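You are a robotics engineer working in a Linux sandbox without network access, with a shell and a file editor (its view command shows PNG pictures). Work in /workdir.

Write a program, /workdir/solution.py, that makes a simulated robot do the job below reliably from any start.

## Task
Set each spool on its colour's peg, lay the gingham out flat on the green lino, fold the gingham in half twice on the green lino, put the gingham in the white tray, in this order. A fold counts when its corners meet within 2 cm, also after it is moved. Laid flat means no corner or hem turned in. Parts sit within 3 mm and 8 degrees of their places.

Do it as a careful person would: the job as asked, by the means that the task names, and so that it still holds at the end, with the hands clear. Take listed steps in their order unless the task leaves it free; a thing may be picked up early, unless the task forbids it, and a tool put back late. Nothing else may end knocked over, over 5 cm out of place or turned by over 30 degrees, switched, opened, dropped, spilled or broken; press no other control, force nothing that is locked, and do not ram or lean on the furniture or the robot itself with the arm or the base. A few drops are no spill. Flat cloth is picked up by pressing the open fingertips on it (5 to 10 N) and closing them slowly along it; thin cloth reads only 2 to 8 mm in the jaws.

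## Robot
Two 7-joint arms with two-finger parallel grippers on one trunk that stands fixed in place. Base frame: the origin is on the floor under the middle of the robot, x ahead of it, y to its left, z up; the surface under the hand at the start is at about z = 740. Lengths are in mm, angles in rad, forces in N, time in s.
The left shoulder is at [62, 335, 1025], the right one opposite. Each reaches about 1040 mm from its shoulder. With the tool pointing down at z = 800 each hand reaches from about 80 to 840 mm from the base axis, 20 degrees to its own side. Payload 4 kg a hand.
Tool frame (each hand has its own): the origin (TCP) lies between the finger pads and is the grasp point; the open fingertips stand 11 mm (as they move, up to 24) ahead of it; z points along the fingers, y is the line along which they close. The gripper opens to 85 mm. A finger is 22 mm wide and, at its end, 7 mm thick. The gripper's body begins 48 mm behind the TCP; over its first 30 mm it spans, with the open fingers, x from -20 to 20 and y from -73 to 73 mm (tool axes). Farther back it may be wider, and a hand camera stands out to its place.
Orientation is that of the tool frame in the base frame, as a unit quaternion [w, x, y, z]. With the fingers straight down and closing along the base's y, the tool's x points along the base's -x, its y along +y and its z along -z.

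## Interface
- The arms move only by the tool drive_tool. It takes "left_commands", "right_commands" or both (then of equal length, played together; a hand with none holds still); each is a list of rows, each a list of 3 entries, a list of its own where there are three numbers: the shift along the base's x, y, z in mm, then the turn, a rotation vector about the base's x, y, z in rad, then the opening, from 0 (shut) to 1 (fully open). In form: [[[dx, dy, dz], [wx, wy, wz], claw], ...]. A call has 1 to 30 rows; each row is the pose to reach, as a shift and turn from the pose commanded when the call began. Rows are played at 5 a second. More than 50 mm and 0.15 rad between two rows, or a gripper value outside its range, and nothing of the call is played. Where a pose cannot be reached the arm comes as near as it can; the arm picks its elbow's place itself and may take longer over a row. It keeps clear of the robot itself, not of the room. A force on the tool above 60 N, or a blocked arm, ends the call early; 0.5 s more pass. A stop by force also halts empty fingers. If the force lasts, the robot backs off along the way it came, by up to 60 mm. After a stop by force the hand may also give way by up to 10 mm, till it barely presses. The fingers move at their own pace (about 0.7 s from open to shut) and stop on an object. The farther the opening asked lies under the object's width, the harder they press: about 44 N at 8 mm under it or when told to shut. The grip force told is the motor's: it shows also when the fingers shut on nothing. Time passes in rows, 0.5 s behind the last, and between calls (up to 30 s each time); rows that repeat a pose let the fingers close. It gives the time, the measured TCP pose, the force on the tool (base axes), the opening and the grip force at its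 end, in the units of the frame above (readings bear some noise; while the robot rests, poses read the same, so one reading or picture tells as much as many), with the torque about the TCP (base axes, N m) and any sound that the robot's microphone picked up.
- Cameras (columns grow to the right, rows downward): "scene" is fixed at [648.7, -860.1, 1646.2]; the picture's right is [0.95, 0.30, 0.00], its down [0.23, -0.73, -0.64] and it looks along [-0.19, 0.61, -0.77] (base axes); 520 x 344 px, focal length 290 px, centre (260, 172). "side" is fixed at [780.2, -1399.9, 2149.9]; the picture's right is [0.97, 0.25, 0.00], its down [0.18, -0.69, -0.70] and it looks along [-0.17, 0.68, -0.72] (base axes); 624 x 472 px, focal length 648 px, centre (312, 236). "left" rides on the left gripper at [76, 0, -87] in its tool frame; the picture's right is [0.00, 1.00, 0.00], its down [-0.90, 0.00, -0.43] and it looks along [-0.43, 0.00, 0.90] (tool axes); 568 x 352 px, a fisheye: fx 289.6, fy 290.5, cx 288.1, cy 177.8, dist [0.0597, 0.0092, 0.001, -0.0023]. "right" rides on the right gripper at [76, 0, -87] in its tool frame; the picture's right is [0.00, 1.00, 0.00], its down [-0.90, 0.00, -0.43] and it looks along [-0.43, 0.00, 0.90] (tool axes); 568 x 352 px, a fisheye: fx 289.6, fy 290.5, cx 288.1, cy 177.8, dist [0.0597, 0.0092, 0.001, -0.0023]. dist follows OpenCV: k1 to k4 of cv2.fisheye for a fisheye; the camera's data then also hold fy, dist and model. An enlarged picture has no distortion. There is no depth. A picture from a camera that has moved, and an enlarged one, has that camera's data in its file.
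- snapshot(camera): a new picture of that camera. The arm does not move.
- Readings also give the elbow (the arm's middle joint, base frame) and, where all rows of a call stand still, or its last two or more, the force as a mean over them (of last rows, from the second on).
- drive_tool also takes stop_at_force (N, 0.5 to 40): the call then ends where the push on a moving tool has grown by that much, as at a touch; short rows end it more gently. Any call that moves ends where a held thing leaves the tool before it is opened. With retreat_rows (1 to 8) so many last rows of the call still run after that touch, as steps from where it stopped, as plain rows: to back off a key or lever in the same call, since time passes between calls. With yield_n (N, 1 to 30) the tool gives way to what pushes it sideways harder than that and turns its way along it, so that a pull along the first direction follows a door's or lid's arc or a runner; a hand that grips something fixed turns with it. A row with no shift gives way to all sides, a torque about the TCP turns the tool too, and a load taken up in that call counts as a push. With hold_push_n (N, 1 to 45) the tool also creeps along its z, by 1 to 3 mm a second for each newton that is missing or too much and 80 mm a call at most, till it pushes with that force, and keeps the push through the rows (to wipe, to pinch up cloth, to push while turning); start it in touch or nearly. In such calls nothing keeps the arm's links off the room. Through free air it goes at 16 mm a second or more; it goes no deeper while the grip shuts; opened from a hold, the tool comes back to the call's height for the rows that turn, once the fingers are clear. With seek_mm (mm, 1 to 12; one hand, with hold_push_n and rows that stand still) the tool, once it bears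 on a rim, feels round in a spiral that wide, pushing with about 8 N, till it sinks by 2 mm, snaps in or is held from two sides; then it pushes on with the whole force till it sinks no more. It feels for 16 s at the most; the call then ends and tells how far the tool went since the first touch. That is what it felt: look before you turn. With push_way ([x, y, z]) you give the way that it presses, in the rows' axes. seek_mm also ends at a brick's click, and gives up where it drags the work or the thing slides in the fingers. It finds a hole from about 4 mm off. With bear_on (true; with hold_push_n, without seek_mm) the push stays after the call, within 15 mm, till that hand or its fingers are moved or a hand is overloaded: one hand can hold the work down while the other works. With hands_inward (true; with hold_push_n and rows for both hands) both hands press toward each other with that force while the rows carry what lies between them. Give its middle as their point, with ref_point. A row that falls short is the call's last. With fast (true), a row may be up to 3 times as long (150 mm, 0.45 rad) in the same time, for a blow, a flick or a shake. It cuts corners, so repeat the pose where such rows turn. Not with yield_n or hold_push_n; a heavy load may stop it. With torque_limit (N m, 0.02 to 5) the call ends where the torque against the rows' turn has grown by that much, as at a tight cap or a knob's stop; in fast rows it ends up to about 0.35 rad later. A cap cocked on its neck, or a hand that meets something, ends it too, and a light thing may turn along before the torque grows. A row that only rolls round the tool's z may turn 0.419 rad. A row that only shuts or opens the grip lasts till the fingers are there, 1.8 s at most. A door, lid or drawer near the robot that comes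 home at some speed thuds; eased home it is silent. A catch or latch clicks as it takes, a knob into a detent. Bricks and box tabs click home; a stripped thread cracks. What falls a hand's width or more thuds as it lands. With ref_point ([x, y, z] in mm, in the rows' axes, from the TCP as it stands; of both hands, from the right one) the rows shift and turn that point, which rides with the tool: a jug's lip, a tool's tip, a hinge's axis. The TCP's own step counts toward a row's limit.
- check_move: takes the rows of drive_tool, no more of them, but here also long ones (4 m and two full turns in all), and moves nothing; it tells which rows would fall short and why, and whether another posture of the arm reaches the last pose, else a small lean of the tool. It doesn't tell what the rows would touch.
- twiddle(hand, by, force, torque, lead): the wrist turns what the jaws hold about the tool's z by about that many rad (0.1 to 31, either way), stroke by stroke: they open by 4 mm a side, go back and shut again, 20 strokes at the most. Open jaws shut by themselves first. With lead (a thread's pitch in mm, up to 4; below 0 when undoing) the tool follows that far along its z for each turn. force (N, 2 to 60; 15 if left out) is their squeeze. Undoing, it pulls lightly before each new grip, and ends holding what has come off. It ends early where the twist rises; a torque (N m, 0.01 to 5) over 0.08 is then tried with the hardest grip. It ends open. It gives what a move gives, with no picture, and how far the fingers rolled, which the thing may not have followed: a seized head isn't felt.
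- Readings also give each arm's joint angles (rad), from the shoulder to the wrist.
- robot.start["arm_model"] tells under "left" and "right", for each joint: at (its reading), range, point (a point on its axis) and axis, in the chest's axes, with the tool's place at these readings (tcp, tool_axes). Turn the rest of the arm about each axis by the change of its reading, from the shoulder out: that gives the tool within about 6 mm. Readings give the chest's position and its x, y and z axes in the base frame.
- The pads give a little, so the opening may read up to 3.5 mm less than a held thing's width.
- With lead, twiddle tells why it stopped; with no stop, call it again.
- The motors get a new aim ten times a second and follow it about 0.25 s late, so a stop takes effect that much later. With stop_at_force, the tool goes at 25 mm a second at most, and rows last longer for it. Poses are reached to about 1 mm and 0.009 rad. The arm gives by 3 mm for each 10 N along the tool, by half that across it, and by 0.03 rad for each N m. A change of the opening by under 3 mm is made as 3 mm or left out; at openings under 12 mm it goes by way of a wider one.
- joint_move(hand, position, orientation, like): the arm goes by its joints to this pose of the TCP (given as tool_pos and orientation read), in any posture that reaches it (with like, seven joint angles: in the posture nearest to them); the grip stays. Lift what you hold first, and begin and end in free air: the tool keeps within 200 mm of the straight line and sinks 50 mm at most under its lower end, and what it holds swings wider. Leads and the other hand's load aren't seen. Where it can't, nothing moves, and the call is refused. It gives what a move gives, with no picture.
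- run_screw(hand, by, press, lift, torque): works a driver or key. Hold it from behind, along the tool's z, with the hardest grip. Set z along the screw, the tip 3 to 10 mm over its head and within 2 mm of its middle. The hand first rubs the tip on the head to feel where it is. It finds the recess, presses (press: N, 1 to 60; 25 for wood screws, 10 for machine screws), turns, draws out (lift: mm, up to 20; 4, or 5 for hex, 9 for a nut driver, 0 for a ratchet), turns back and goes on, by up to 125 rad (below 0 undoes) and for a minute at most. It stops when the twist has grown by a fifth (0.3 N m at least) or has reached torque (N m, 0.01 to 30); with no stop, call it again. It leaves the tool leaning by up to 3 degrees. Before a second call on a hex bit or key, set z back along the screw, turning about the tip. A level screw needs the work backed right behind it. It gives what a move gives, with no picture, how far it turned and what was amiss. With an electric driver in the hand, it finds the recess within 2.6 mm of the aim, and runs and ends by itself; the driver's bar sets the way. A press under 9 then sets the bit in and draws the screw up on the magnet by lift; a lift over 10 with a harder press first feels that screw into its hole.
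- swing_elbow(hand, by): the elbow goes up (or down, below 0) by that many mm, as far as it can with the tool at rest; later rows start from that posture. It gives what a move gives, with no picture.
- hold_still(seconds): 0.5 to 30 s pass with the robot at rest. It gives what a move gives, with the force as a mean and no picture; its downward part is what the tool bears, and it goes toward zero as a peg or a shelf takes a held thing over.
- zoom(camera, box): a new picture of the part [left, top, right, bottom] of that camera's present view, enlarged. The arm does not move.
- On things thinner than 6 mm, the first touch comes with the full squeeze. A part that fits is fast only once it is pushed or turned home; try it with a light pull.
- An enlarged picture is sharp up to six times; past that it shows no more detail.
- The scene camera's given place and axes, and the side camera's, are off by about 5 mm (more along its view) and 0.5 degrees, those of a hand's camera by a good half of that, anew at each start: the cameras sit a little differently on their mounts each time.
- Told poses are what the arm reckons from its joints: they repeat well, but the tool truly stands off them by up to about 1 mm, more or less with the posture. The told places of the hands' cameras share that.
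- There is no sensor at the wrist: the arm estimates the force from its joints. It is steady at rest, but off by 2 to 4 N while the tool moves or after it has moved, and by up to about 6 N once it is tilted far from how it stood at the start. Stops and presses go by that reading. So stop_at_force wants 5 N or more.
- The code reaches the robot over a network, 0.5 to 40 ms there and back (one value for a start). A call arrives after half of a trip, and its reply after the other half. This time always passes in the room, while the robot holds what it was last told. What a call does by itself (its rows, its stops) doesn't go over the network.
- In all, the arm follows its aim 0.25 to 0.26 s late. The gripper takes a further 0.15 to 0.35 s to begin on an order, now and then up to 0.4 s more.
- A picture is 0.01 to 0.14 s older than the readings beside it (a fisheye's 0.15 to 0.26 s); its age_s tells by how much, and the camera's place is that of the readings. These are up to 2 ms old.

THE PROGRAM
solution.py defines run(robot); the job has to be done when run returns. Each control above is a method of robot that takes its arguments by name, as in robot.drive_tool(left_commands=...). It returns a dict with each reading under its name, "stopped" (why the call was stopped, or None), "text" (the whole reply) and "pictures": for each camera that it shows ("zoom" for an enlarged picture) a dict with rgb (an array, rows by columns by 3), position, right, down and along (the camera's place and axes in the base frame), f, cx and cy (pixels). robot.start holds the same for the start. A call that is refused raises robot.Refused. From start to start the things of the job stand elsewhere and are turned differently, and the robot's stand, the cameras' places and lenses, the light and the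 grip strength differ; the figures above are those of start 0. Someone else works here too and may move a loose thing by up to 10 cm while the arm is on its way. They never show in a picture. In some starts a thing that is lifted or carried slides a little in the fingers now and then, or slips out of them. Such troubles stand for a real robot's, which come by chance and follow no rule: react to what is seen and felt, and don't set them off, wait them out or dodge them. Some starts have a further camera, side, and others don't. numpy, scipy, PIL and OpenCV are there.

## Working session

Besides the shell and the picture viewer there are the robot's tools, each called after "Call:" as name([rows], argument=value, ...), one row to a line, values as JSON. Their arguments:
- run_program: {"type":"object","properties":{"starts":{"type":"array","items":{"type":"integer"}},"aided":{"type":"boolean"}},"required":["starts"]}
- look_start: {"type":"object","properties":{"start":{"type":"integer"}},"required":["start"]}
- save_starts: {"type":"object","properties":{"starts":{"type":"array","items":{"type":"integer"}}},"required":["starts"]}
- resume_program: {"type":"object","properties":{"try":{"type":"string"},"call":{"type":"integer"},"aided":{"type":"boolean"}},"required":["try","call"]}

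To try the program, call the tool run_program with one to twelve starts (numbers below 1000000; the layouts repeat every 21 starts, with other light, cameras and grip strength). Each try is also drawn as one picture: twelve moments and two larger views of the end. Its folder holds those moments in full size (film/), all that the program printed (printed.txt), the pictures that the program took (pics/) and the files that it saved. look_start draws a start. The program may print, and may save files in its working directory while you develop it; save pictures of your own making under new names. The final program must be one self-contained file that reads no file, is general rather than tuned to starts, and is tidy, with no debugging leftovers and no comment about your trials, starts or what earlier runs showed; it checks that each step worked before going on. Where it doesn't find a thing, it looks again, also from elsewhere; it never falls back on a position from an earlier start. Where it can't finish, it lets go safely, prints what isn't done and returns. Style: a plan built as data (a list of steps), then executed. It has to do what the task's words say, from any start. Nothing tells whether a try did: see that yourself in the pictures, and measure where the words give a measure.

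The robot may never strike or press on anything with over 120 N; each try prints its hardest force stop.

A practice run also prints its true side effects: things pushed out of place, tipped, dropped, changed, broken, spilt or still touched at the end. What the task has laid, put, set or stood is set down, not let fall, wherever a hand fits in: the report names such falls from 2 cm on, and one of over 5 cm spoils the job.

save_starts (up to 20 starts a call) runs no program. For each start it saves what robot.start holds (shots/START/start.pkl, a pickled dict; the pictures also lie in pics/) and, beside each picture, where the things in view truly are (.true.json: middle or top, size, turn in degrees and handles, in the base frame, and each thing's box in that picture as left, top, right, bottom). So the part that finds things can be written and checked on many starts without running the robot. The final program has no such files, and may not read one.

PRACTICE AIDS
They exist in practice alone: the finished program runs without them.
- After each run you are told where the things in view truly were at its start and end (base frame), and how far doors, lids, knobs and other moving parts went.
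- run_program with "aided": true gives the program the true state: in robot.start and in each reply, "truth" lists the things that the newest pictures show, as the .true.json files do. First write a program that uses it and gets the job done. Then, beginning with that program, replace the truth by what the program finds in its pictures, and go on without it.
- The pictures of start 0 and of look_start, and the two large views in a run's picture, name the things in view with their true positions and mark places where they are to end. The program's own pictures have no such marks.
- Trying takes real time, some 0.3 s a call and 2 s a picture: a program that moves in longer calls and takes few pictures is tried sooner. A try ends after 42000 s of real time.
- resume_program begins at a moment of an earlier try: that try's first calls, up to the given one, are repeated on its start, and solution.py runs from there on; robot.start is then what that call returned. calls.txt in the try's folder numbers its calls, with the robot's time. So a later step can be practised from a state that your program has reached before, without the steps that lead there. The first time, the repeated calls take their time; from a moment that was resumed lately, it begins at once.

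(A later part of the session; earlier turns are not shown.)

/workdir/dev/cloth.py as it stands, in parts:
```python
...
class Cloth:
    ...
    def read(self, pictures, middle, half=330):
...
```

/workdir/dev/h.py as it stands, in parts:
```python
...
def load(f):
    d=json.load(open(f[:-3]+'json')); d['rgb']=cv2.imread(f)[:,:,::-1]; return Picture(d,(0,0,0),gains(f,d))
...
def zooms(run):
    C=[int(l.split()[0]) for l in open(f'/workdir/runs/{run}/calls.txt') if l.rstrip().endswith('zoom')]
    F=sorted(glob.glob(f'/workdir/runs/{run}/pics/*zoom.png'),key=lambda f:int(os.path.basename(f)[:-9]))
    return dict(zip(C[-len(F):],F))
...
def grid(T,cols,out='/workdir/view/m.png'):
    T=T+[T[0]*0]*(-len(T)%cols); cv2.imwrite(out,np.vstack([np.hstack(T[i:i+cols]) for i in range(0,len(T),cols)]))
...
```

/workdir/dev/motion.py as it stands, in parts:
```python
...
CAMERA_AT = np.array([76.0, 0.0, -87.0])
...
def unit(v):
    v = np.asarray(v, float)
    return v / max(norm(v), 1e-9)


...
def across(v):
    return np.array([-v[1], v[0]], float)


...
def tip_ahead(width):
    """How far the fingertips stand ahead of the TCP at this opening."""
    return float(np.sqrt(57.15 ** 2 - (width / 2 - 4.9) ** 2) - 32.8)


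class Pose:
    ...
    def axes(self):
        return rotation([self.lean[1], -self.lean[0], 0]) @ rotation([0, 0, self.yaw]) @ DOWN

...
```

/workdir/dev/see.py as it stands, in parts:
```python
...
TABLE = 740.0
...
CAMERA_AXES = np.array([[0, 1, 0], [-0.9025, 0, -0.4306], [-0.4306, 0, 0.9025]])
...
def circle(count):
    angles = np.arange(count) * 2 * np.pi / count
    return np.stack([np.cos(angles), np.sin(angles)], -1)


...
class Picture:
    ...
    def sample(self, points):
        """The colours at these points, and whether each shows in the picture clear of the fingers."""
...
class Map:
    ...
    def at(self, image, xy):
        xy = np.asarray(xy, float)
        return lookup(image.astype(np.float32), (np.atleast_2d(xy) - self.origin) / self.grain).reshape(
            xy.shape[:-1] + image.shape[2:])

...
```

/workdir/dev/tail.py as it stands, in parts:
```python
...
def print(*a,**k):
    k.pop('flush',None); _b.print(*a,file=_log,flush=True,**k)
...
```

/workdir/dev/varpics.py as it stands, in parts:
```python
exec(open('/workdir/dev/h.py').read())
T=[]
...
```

View /workdir/view/m.png

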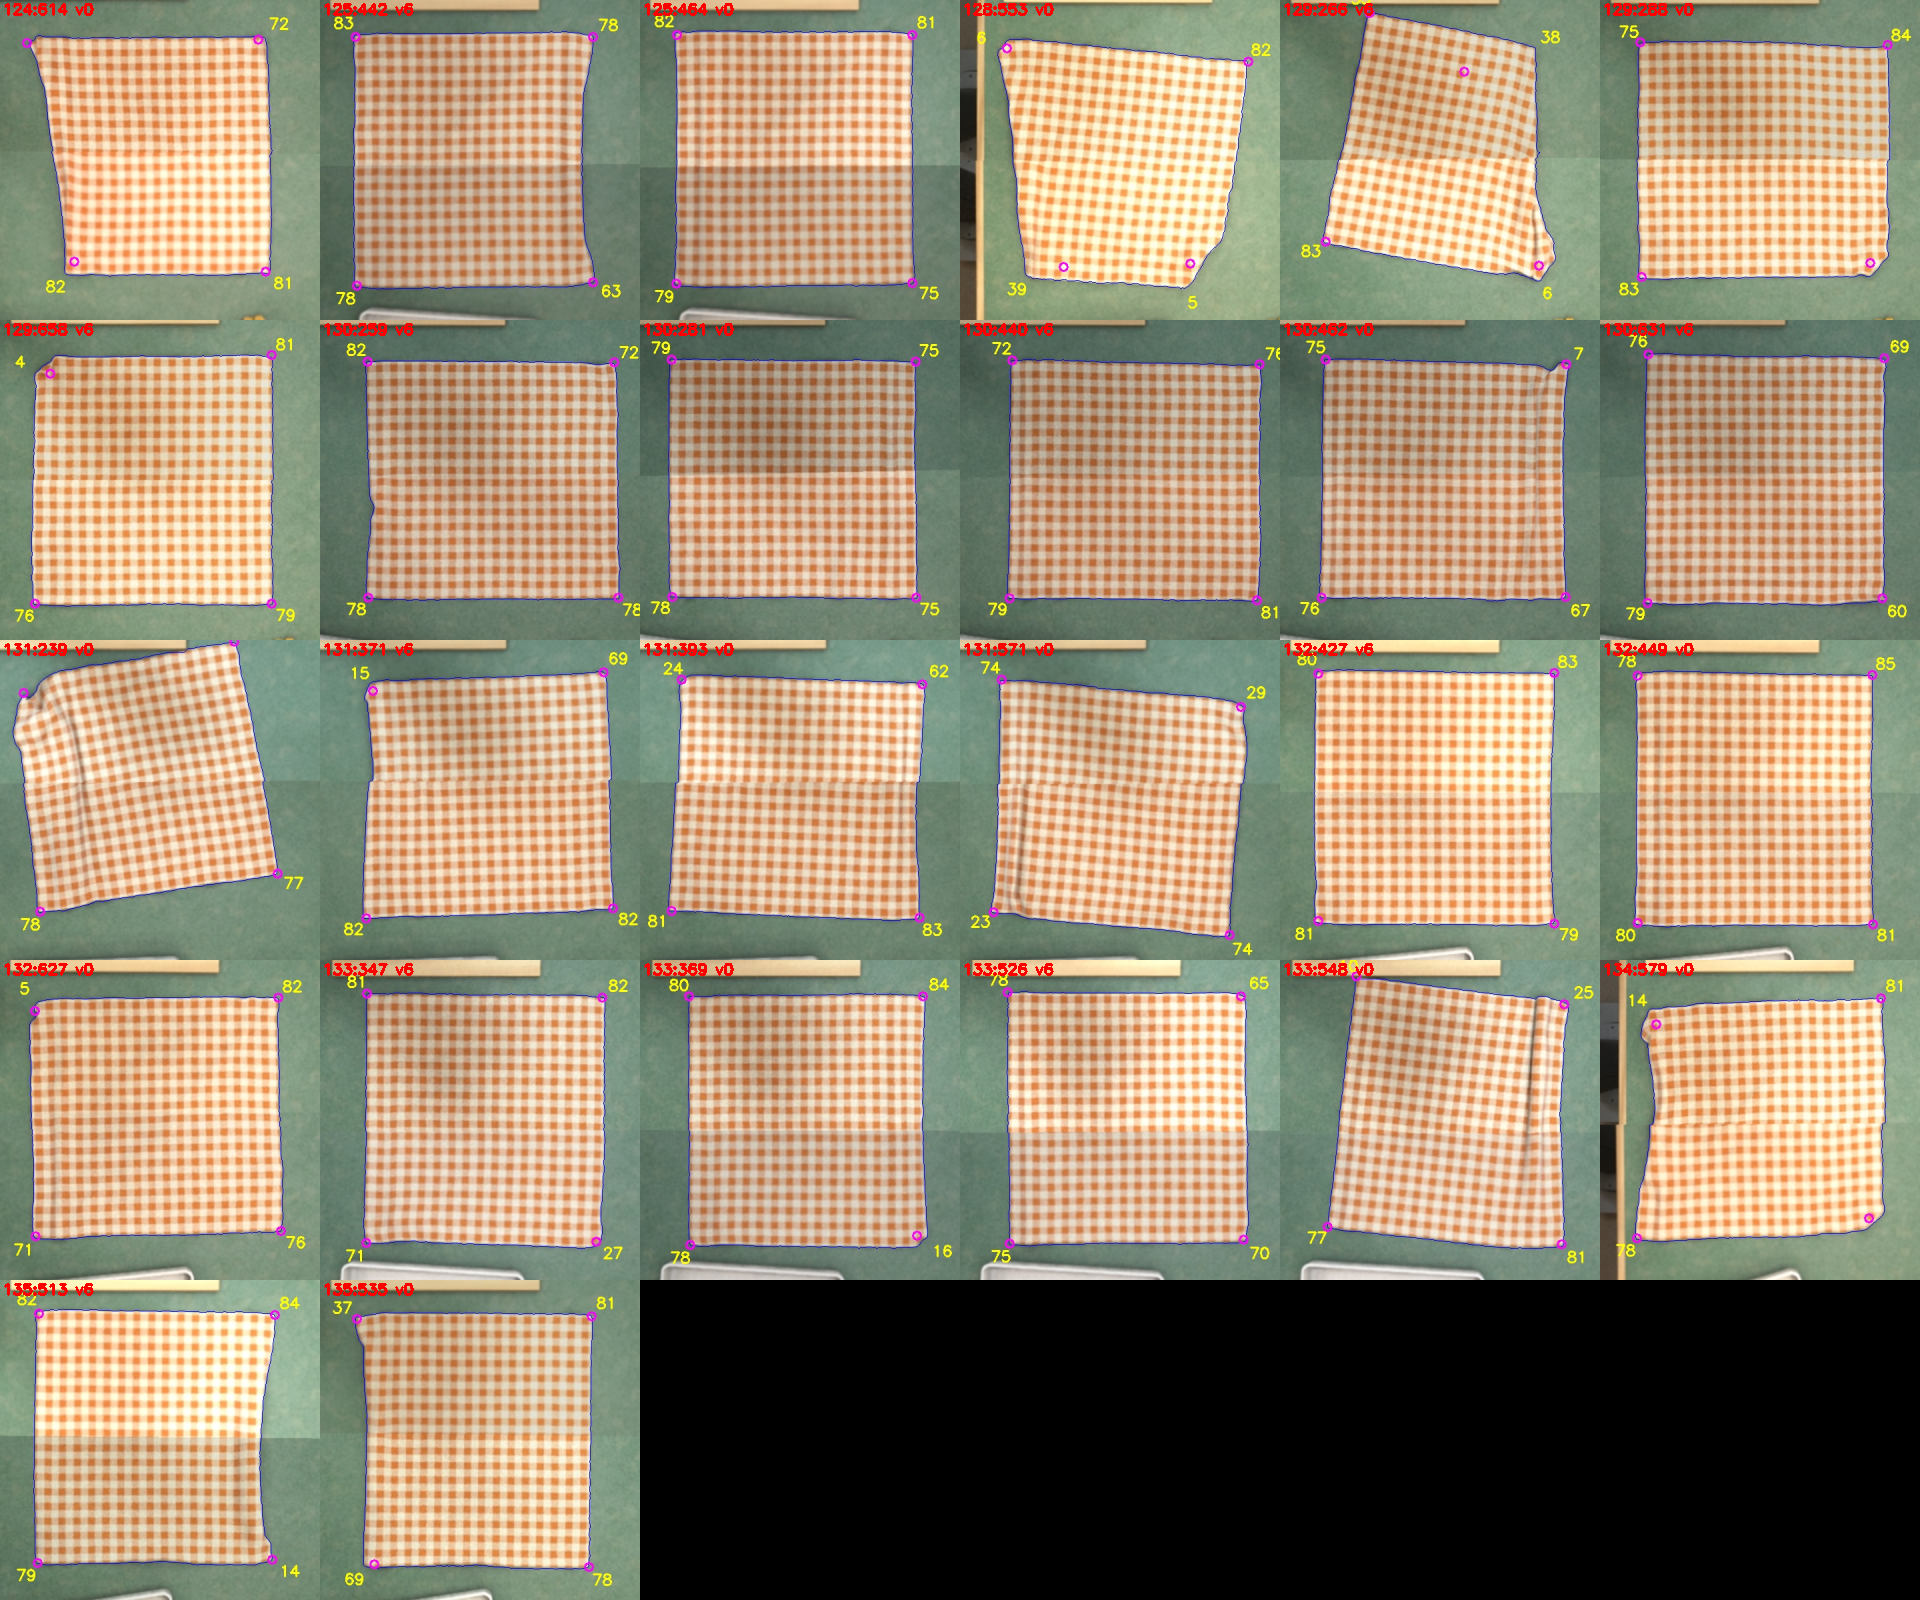

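```bash
cd /workdir && awk '/t4[3-9][0-9]\]|t5[0-9][0-9]\]|t11[2-9][0-9]\]|t12[0-9][0-9]\]/' runs/089_start129/log.txt | grep -E "pinched|taut|smoothed" | cut -c1-170 | head -26; python3 - <<'E'
exec(open('dev/h.py').read())
run='089_start129'; Z=zooms(run); T=[]
for f in sorted(glob.glob(f'runs/{run}/c*.jpg')):
    n=int(f[-7:-4])
    if 265<n<340 or n>590: T.append(cv2.putText(cv2.resize(cv2.imread(f)[40:220,40:220],(300,300)),str(n),(2,14),0,.5,(0,0,255),2))
grid(T[:18],6)
E
```

```text
[253 t456] pinched l[445, -59, 788] w2.0 r[664, -277, 786] w6.0 [[523, -72, 750], [329, -89, 741], [431, -107, 754], [668, -283, 768]] 0.32
[255 t463] taut l[215, 57, 1095] w2.0 r[215, -280, 1095] w6.0 [[191, -221, 773], [182, 99, 846], [210, 27, 974], [217, -287, 1077]] 0.12
[261 t476] smoothed [[338, -234, 741], [404, 109, 749], [546, 21, 741], [658, -270, 746]] 0.77
[275 t497] pinched l[445, 93, 788] w2.4 r[380, -233, 787] w2.4 [[362, -239, 744], [432, 104, 741], [545, 22, 741], [658, -270, 746]] 0.73
[277 t503] taut l[780, 58, 1095] w2.4 r[780, -281, 1094] w2.4 [[790, -287, 1045], [777, 58, 1050], [823, 60, 757], [802, -265, 779]] 0.12
[283 t516] smoothed [[332, -287, 742], [330, 65, 742], [701, 61, 741], [675, -266, 741]] 0.98
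[297 t538] pinched l[374, 57, 788] w2.8 r[372, -279, 787] w2.4 [[354, -287, 743], [358, 66, 741], [686, 62, 741], [660, -268, 741]] 0.9
[299 t542] taut l[780, 59, 1094] w2.8 r[780, -280, 1095] w2.4 [[792, -287, 1045], [778, 61, 1049], [777, 61, 757], [767, -265, 782]] 0.08
[305 t555] smoothed [[330, -288, 743], [326, 66, 742], [696, 65, 741], [675, -263, 741]] 0.98
[319 t577] pinched l[368, 57, 788] w2.8 r[371, -280, 789] w2.4 [[355, -288, 743], [352, 66, 742], [682, 66, 741], [661, -264, 741]] 0.89
[321 t582] taut l[779, 59, 1094] w2.8 r[780, -282, 1095] w2.4 [[789, -288, 1045], [778, 60, 1049], [793, 61, 755], [787, -265, 779]] 0.08
[327 t596] smoothed [[349, -284, 741], [323, 66, 741], [694, 61, 741], [666, -267, 741]] 0.97
[579 t1136] pinched l[454, 56, 788] w2.4 r[438, -282, 787] w2.4 [[420, -294, 741], [640, -276, 750], [747, 61, 744], [445, 47, 756]] 0.8
[581 t1141] taut l[779, 60, 1095] w2.4 r[780, -282, 1095] w2.4 [[796, -294, 1045], [809, -291, 785], [826, 66, 782], [783, 45, 1064]] 0.12
[587 t1153] smoothed [[326, -293, 741], [676, -290, 748], [678, 78, 741], [347, 50, 743]] 0.97
[601 t1174] pinched l[632, 66, 786] w2.4 r[632, -282, 785] w2.8 [[341, -297, 741], [658, -290, 748], [653, 79, 741], [362, 48, 744]] 0.9
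[603 t1181] taut l[215, 66, 1095] w2.4 r[216, -287, 1096] w2.8 [[192, -295, 773], [232, -295, 1047], [225, 77, 1042], [205, 44, 795]] 0.11
[609 t1194] smoothed [[340, -297, 741], [693, -293, 746], [694, 76, 744], [362, 47, 744]] 0.98
[623 t1216] pinched l[650, 66, 786] w2.8 r[648, -286, 784] w2.4 [[358, -300, 741], [673, -295, 746], [670, 77, 741], [380, 44, 744]] 0.9
[625 t1222] taut l[216, 68, 1095] w2.8 r[216, -289, 1095] w2.4 [[239, -296, 772], [231, -296, 1046], [223, 78, 1041], [231, 45, 796]] 0.09
[631 t1235] smoothed [[339, -295, 741], [691, -296, 746], [696, 75, 743], [364, 48, 744]] 0.98
[645 t1252] pinched l[667, 66, 786] w2.4 r[661, -289, 785] w2.4 [[353, -294, 741], [672, -296, 750], [673, 76, 747], [381, 50, 744]] 0.91
[647 t1258] taut l[215, 68, 1095] w2.4 r[215, -290, 1095] w2.4 [[222, -296, 757], [226, -298, 1060], [222, 78, 1057], [223, 45, 781]] 0.07
[653 t1271] smoothed [[322, -297, 741], [677, -297, 745], [677, 76, 741], [345, 48, 746]] 0.98
[667 t1292] pinched l[633, 67, 785] w2.8 r[633, -289, 784] w2.8 [[340, -298, 741], [655, -298, 743], [653, 78, 741], [363, 49, 746]] 0.9
[669 t1297] taut l[215, 69, 1095] w2.8 r[215, -291, 1095] w2.8 [[250, -294, 774], [226, -298, 1044], [223, 77, 1041], [238, 45, 796]] 0.09
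```

View /workdir/view/m.png

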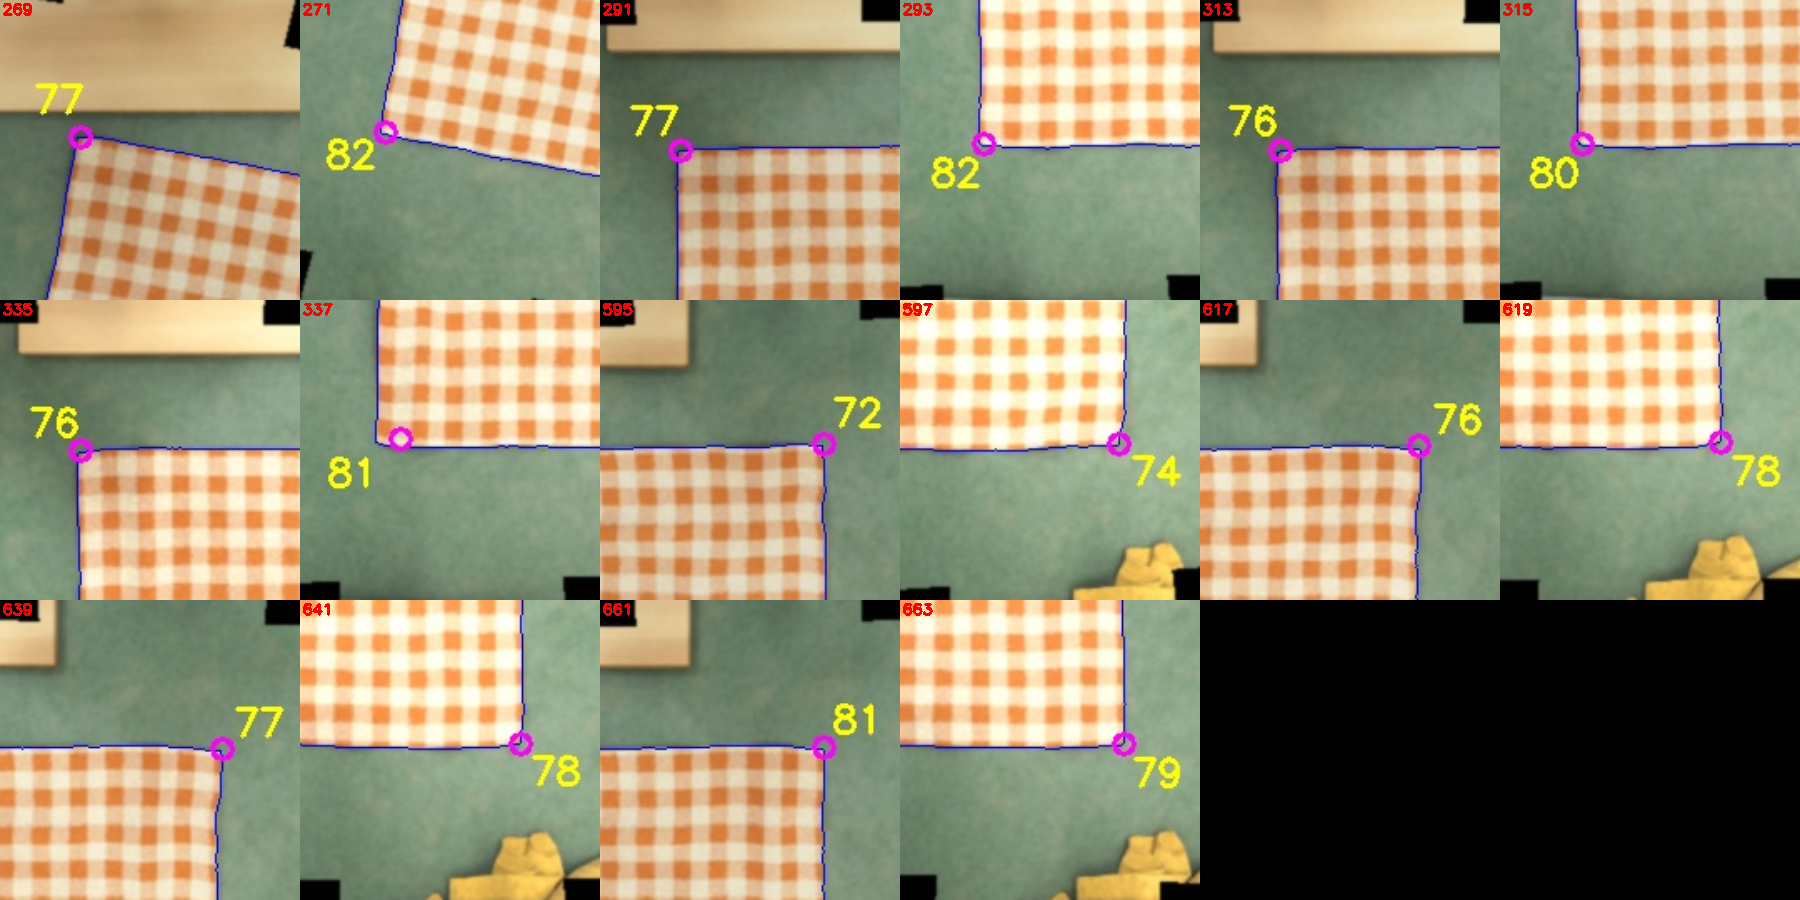

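```bash
cd /workdir && for s in 125 128 129 134 135; do grep -B2 "NOT OK" runs/089_start$s/log.txt | grep -v "^--" | grep -v stretch | sed 's/array//g; s/\[\[.*\]\]//' | cut -c1-420 | head -14; echo; done; for s in 101 103; do grep -A4 "== fold it in half again" runs/080_start$s/log.txt | cut -c1-150; done
```

```text
[691 t1282] taut l[202, 118, 1127] w3.2 r[207, -213, 1127] w2.8  0.12
[692 t1287] laid l[672, 113, 799] w3.2 r[671, -207, 799] w2.8  0.25
[694 t1291]   NOT OK {'left': (([671., 110., 856.]), 3.16, ([-0.,  0.]), ([674., 118., 852.]), 3.16, [0.204, 1.021, -0.374, 0.88, 0.351, 1.299, -0.531]), 'right': (([ 671., -204.,  857.]), 3.14, ([ 0., -0.]), ([ 670., -214.,  852.]), 3.15, [0.415, 0.948, 0.506, 1.054, -0.398, 1.243, 0.045])} None []

[245 t418]  close [([663, 122], 0.16, 68)] 
[247 t419]  close [([676, -162], 0.13, 5)] 
[251 t425]   NOT OK {'left': (([618., 118., 792.]), 1.47, ([ 0., -0.]), ([617., 118., 788.]), 1.47, [0.211, 0.956, -0.311, 1.241, 0.307, 0.988, 1.11]), 'right': (([ 632., -163.,  790.]), 4.68, ([0., 0.]), ([ 631., -164.,  786.]), 4.68, [0.374, 0.93, 0.182, 1.258, -0.175, 0.965, 1.374])} stopped in row 1 (right hand): the held thing left the tool; the commanded pose is now the measured one ['stopped in row 1 (right ha
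[283 t501]  close [([473, -52], 0.1, 53)] 
[287 t513] pinched l[675, 196, 800] w2.6 r[515, -152, 788] w1.9  0.4
[288 t517]   NOT OK {'left': (([ 205.,  181., 1125.]), 3.14, ([0., 0.]), ([ 322.,  187., 1125.]), 2.93, [0.145, -0.035, -0.333, 1.637, -0.01, 1.532, -0.269]), 'right': (([ 205., -199., 1125.]), 3.14, ([0., 0.]), ([ 281., -190., 1125.]), 2.97, [0.333, -0.126, -0.188, 1.719, -0.024, 1.543, -0.693])} stopped in row 19 (right hand): the held thing left the tool; the commanded pose is now the measured one ['stopped in row
[356 t681] taut l[204, 126, 1129] w2.6 r[204, -144, 1126] w1.9  0.11
[357 t687] laid l[671, 121, 799] w2.6 r[671, -140, 799] w1.9  0.51
[359 t690]   NOT OK {'left': (([669., 117., 856.]), 3.14, ([-0., -0.]), ([673., 126., 853.]), 3.15, [0.38, 0.979, 0.143, 0.906, -0.108, 1.271, -0.272]), 'right': (([ 670., -138.,  854.]), 3.13, ([-0., -0.]), ([ 673., -144.,  853.]), 3.13, [0.087, 1.033, -0.574, 0.922, 0.51, 1.311, -0.562])} None []

[176 t280] pinched l[675, 94, 800] w8.4 r[475, -173, 788] w2.0  0.33
[178 t282] released r[475, -173, 788] w2.0  0.34
[180 t290]   NOT OK {'right': (([ 310.,   19., 1210.]), 4.05, ([0., 0.]), ([ 433.,  -90., 1196.]), 2.86, [0.89, 0.349, 0.55, 0.984, -0.185, 1.845, -0.698])} stopped in row 18 (right hand): the held thing left the tool; the commanded pose is now the measured one ['stopped in row 18 (right hand): the held thing left the tool; the commanded pose is now the measured one']
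[217 t374]  close [([502, -177], 0.39, 12)] 
[221 t382] pinched l[675, 94, 800] w2.4 r[526, -138, 788] w2.0  0.27
[223 t389]   NOT OK {'left': (([ 205.,  109., 1125.]), 3.14, ([0., 0.]), ([ 205.,   70., 1125.]), 3.14, [0.552, -0.031, -0.48, 1.634, -0.016, 1.534, -1.031]), 'right': (([ 205., -331., 1125.]), 3.14, ([0., 0.]), ([ 205., -291., 1126.]), 3.15, [0.834, -0.44, 0.281, 1.906, 0.12, 1.662, -0.565])} stopped in row 2 (left hand): the held thing left the tool; the commanded pose is now the measured one ['stopped in row 2 (le
[449 t844]  close [([417, 14], 0.04, 51)] 
[451 t845]  close [([370, -278], 0.83, 3)] 
[455 t853]   NOT OK {'left': (([464.,  23., 792.]), 2.07, ([0., 0.]), ([463.,  24., 788.]), 2.07, [0.497, 0.787, -0.248, 1.616, 0.255, 0.771, 0.209]), 'right': (([ 416., -270.,  791.]), 4.66, ([0., 0.]), ([ 415., -270.,  788.]), 4.66, [0.216, 0.559, 0.073, 2.143, -0.101, 0.435, 1.454])} stopped in row 1 (left hand): the held thing left the tool; the commanded pose is now the measured one ['stopped in row 1 (left hand

[348 t686]  close [([577, 167], 0.3, 3)] 
[350 t687]  close [([588, -208], 0.81, 1)] 
[354 t701]   NOT OK {'left': (([617., 143., 791.]), 1.23, ([ 0., -0.]), ([616., 145., 786.]), 1.23, [0.054, 0.99, -0.539, 1.276, 0.524, 1.016, 1.244]), 'right': (([ 632., -191.,  793.]), 4.95, ([ 0., -0.]), ([ 630., -191.,  790.]), 4.96, [-0.019, 0.977, -0.524, 1.279, 0.513, 1.011, 1.232])} stopped in row 1 (right hand): the held thing left the tool; the commanded pose is now the measured one ['stopped in row 1 (righ
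[441 t893] taut l[779, 129, 1094] w2.4 r[780, -222, 1095] w0.7  0.1
[442 t899]   NOT OK {'left': (([402., 129., 806.]), 1.57, ([-0.5,  0. ]), ([404., 129., 806.]), 1.57, [0.311, 0.819, -0.134, 1.581, -0.094, 1.162, 1.203]), 'right': (([ 402., -223.,  806.]), 4.71, ([-0.5,  0. ]), ([ 402., -223.,  806.]), 4.72, [0.003, 0.805, -0.346, 1.684, 0.129, 1.131, 1.189])} stopped in row 24 (right hand): the held thing left the tool; the commanded pose is now the measured one ['stopped in row 2
[511 t1054] taut l[204, 80, 1126] w2.4 r[203, -175, 1125] w3.1  0.13
[512 t1060] laid l[672, 75, 800] w2.4 r[672, -170, 799] w3.1  0.52
[514 t1063]   NOT OK {'left': (([671.,  72., 856.]), 3.15, ([-0.,  0.]), ([674.,  81., 852.]), 3.15, [0.363, 1.042, -0.087, 0.778, 0.094, 1.34, -0.443]), 'right': (([ 670., -169.,  856.]), 3.14, ([-0., -0.]), ([ 674., -175.,  854.]), 3.13, [0.038, 1.004, -0.555, 0.979, 0.501, 1.276, -0.529])} None []

[299 t547] taut l[780, 123, 1096] w2.1 r[780, -216, 1096] w0.8  0.08
[301 t554]   NOT OK {'left': (([392., 123., 771.]), 1.57, ([0., 0.]), ([414., 122., 773.]), 1.57, [0.513, 0.658, -0.03, 1.979, 0.052, 0.503, 0.988]), 'right': (([ 392., -217.,  771.]), 4.71, ([0., 0.]), ([ 414., -217.,  774.]), 4.71, [0.227, 0.618, -0.117, 2.101, 0.178, 0.433, 1.086])} stopped in row 9 (right hand): the held thing left the tool; the commanded pose is now the measured one ['stopped in row 9 (right han
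  var 6
[320 t596]  close [([408, -167], 0.7, 27)] 
[322 t605]   NOT OK {'left': (([ 417., -122.,  769.]), 6.28, ([0., 0.]), ([ 415., -119.,  865.]), 6.09, [1.484, 1.389, 1.815, 1.333, -1.452, 1.836, -3.061])} None ['left hand out of reach, approached as far as the arm can: row 2 (row 2: joint 7 at its end (1 is at the shoulder); short by 1.0 mm and 0.052 rad)']
gingham: a pose is out of reach; looking again
[324 t607]   NOT OK {'left': (([ 415., -119., 1000.]), 6.09, ([0., 0.]), ([ 415., -118.,  899.]), 6.09, [1.452, 1.403, 1.951, 1.293, -1.515, 1.97, -3.065])} None ['left hand out of reach, approached as far as the arm can: row 1 (row 1: joint 7 at its end (1 is at the shoulder); short by 12.0 mm and 0.0 rad)']
[326 t609]   NOT OK {'left': (([ 415., -118., 1000.]), 6.09, ([0., 0.]), ([ 414., -116.,  932.]), 6.08, [1.429, 1.377, 2.026, 1.258, -1.532, 2.049, -3.058])} None ['left hand out of reach, approached as far as the arm can: row 1 (row 1: joint 6, 7 at its end (1 is at the shoulder); short by 12.0 mm and 0.0 rad)']
[328 t611]   NOT OK {'left': (([ 414., -116., 1000.]), 6.08, ([0., 0.]), ([ 414., -114.,  954.]), 6.07, [1.424, 1.335, 2.03, 1.232, -1.508, 2.063, -3.06])} None ['left hand out of reach, approached as far as the arm can: row 1 (row 1: joint 6, 7 at its end (1 is at the shoulder); short by 23.0 mm and 0.0 rad)']

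[416 t766] == fold it in half again
[420 t781] pinched l[510, 47, 790] w3.3 r[508, -125, 790] w2.9 [[348, -131, 746], [668, -133, 743], [676, -128, 741], [345, -125, 745]] 0.46
[425 t789] hang l[220, 42, 968] w3.3 r[220, -132, 968] w2.9 [[207, -135, 777], [218, -128, 780], [235, -19, 715], [208, -25, 719]] 0.08
[426 t793] laid [6, 16, 126, 128, 128, 131] l[490, 41, 771] w3.5 r[490, -132, 770] w2.9 [[326, -135, 744], [331, -136, 741], [267, -26, 724], [268, -2
[435 t806] see [([349, -143], 0.81, 2), ([529, -139], 0.8, 178), ([517, 51], 0.57, 248)] 0.32
[430 t797] == fold it in half again
[434 t812] pinched l[508, 112, 791] w2.3 r[510, -51, 788] w3.5 [[680, 121, 745], [680, 120, 741], [335, 113, 741], [352, 115, 743]] 0.46
[439 t819] hang l[681, 236, 977] w2.3 r[680, 70, 977] w3.5 [[694, 235, 776], [692, 230, 768], [683, 232, 769], [678, 225, 794]] 0.07
[440 t823] laid [5, 5, 8, 32, 37, 38] l[411, 235, 773] w2.3 r[411, 71, 771] w4.9 [[586, 244, 747], [587, 242, 743], [582, 240, 742], [550, 235, 743]] 
[449 t837] see [([379, 66], 0.78, 228), ([372, 243], 0.76, 160), ([567, 245], 0.61, 0), ([576, 74], 0.55, 168)] 0.26
```

```bash
cd /workdir && python3 - <<'E'
exec(open('dev/h.py').read())
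T=[]
for run,c in (('089_start133',613),('089_start135',647),('080_start101',420),('080_start103',434)):
    Z=zooms(run)
    for k in (c+1,c+2):
        p=load(Z[k])
        ax=CAMERA_AXES.T@p.axes   # rows: tool axes in base
        tcp=p.eye-CAMERA_AT@ax; tip=tcp+tip_ahead(0)*ax[2]; inward=unit(ax[2][:2])
        im=np.ascontiguousarray(p.rgb[:,:,::-1]).astype(np.uint8); im=(255*(im/255.)**0.6).astype(np.uint8)
        out=[]
        for d in (-24,-16,-8,0,8):
            P=np.array([at(tip[:2]+d*inward+s*across(inward),TABLE+3) for s in np.linspace(-4,4,9)])
            rgb=p.sample(P)[0].mean(0); out.append(f"{d}:{rgb[1]:.0f}/{np.log((rgb[0]+1)/(rgb[1]+1)):.2f}")
            q=(P-p.eye)@p.axes.T; px=q[:,:2]/q[:,2:]*p.f+p.centre
            for u in px[[0,-1]]: cv2.circle(im,tuple(u.astype(int).tolist()),2,(255,255,0),-1)
        print(run,k,tip.round(),out); T.append(cv2.resize(im,(450,450)))
grid(T,4)
E
```

```text
089_start133 614 [511.  42. 768.] ['-24:64/-0.22', '-16:51/-0.23', '-8:40/-0.23', '0:23/-0.20', '8:20/-0.14']
089_start133 615 [ 514. -116.  766.] ['-24:65/-0.14', '-16:41/-0.13', '-8:38/0.22', '0:35/0.41', '8:71/0.31']
089_start135 648 [507.  43. 765.] ['-24:73/-0.26', '-16:56/-0.28', '-8:46/-0.28', '0:27/-0.20', '8:46/0.32']
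089_start135 649 [ 507. -116.  767.] ['-24:68/-0.16', '-16:48/-0.13', '-8:9/-0.12', '0:18/0.12', '8:59/0.29']
080_start101 421 [510.  40. 767.] ['-24:79/-0.21', '-16:53/-0.27', '-8:44/-0.27', '0:22/-0.16', '8:32/-0.04']
080_start101 422 [ 509. -119.  767.] ['-24:84/-0.18', '-16:65/-0.16', '-8:42/0.08', '0:64/0.48', '8:90/0.31']
080_start103 435 [508. 105. 767.] ['-24:73/-0.19', '-16:52/-0.21', '-8:41/-0.21', '0:31/-0.18', '8:75/0.21']
080_start103 436 [511. -43. 764.] ['-24:77/-0.18', '-16:57/-0.18', '-8:37/-0.19', '0:22/-0.20', '8:10/-0.12']
```

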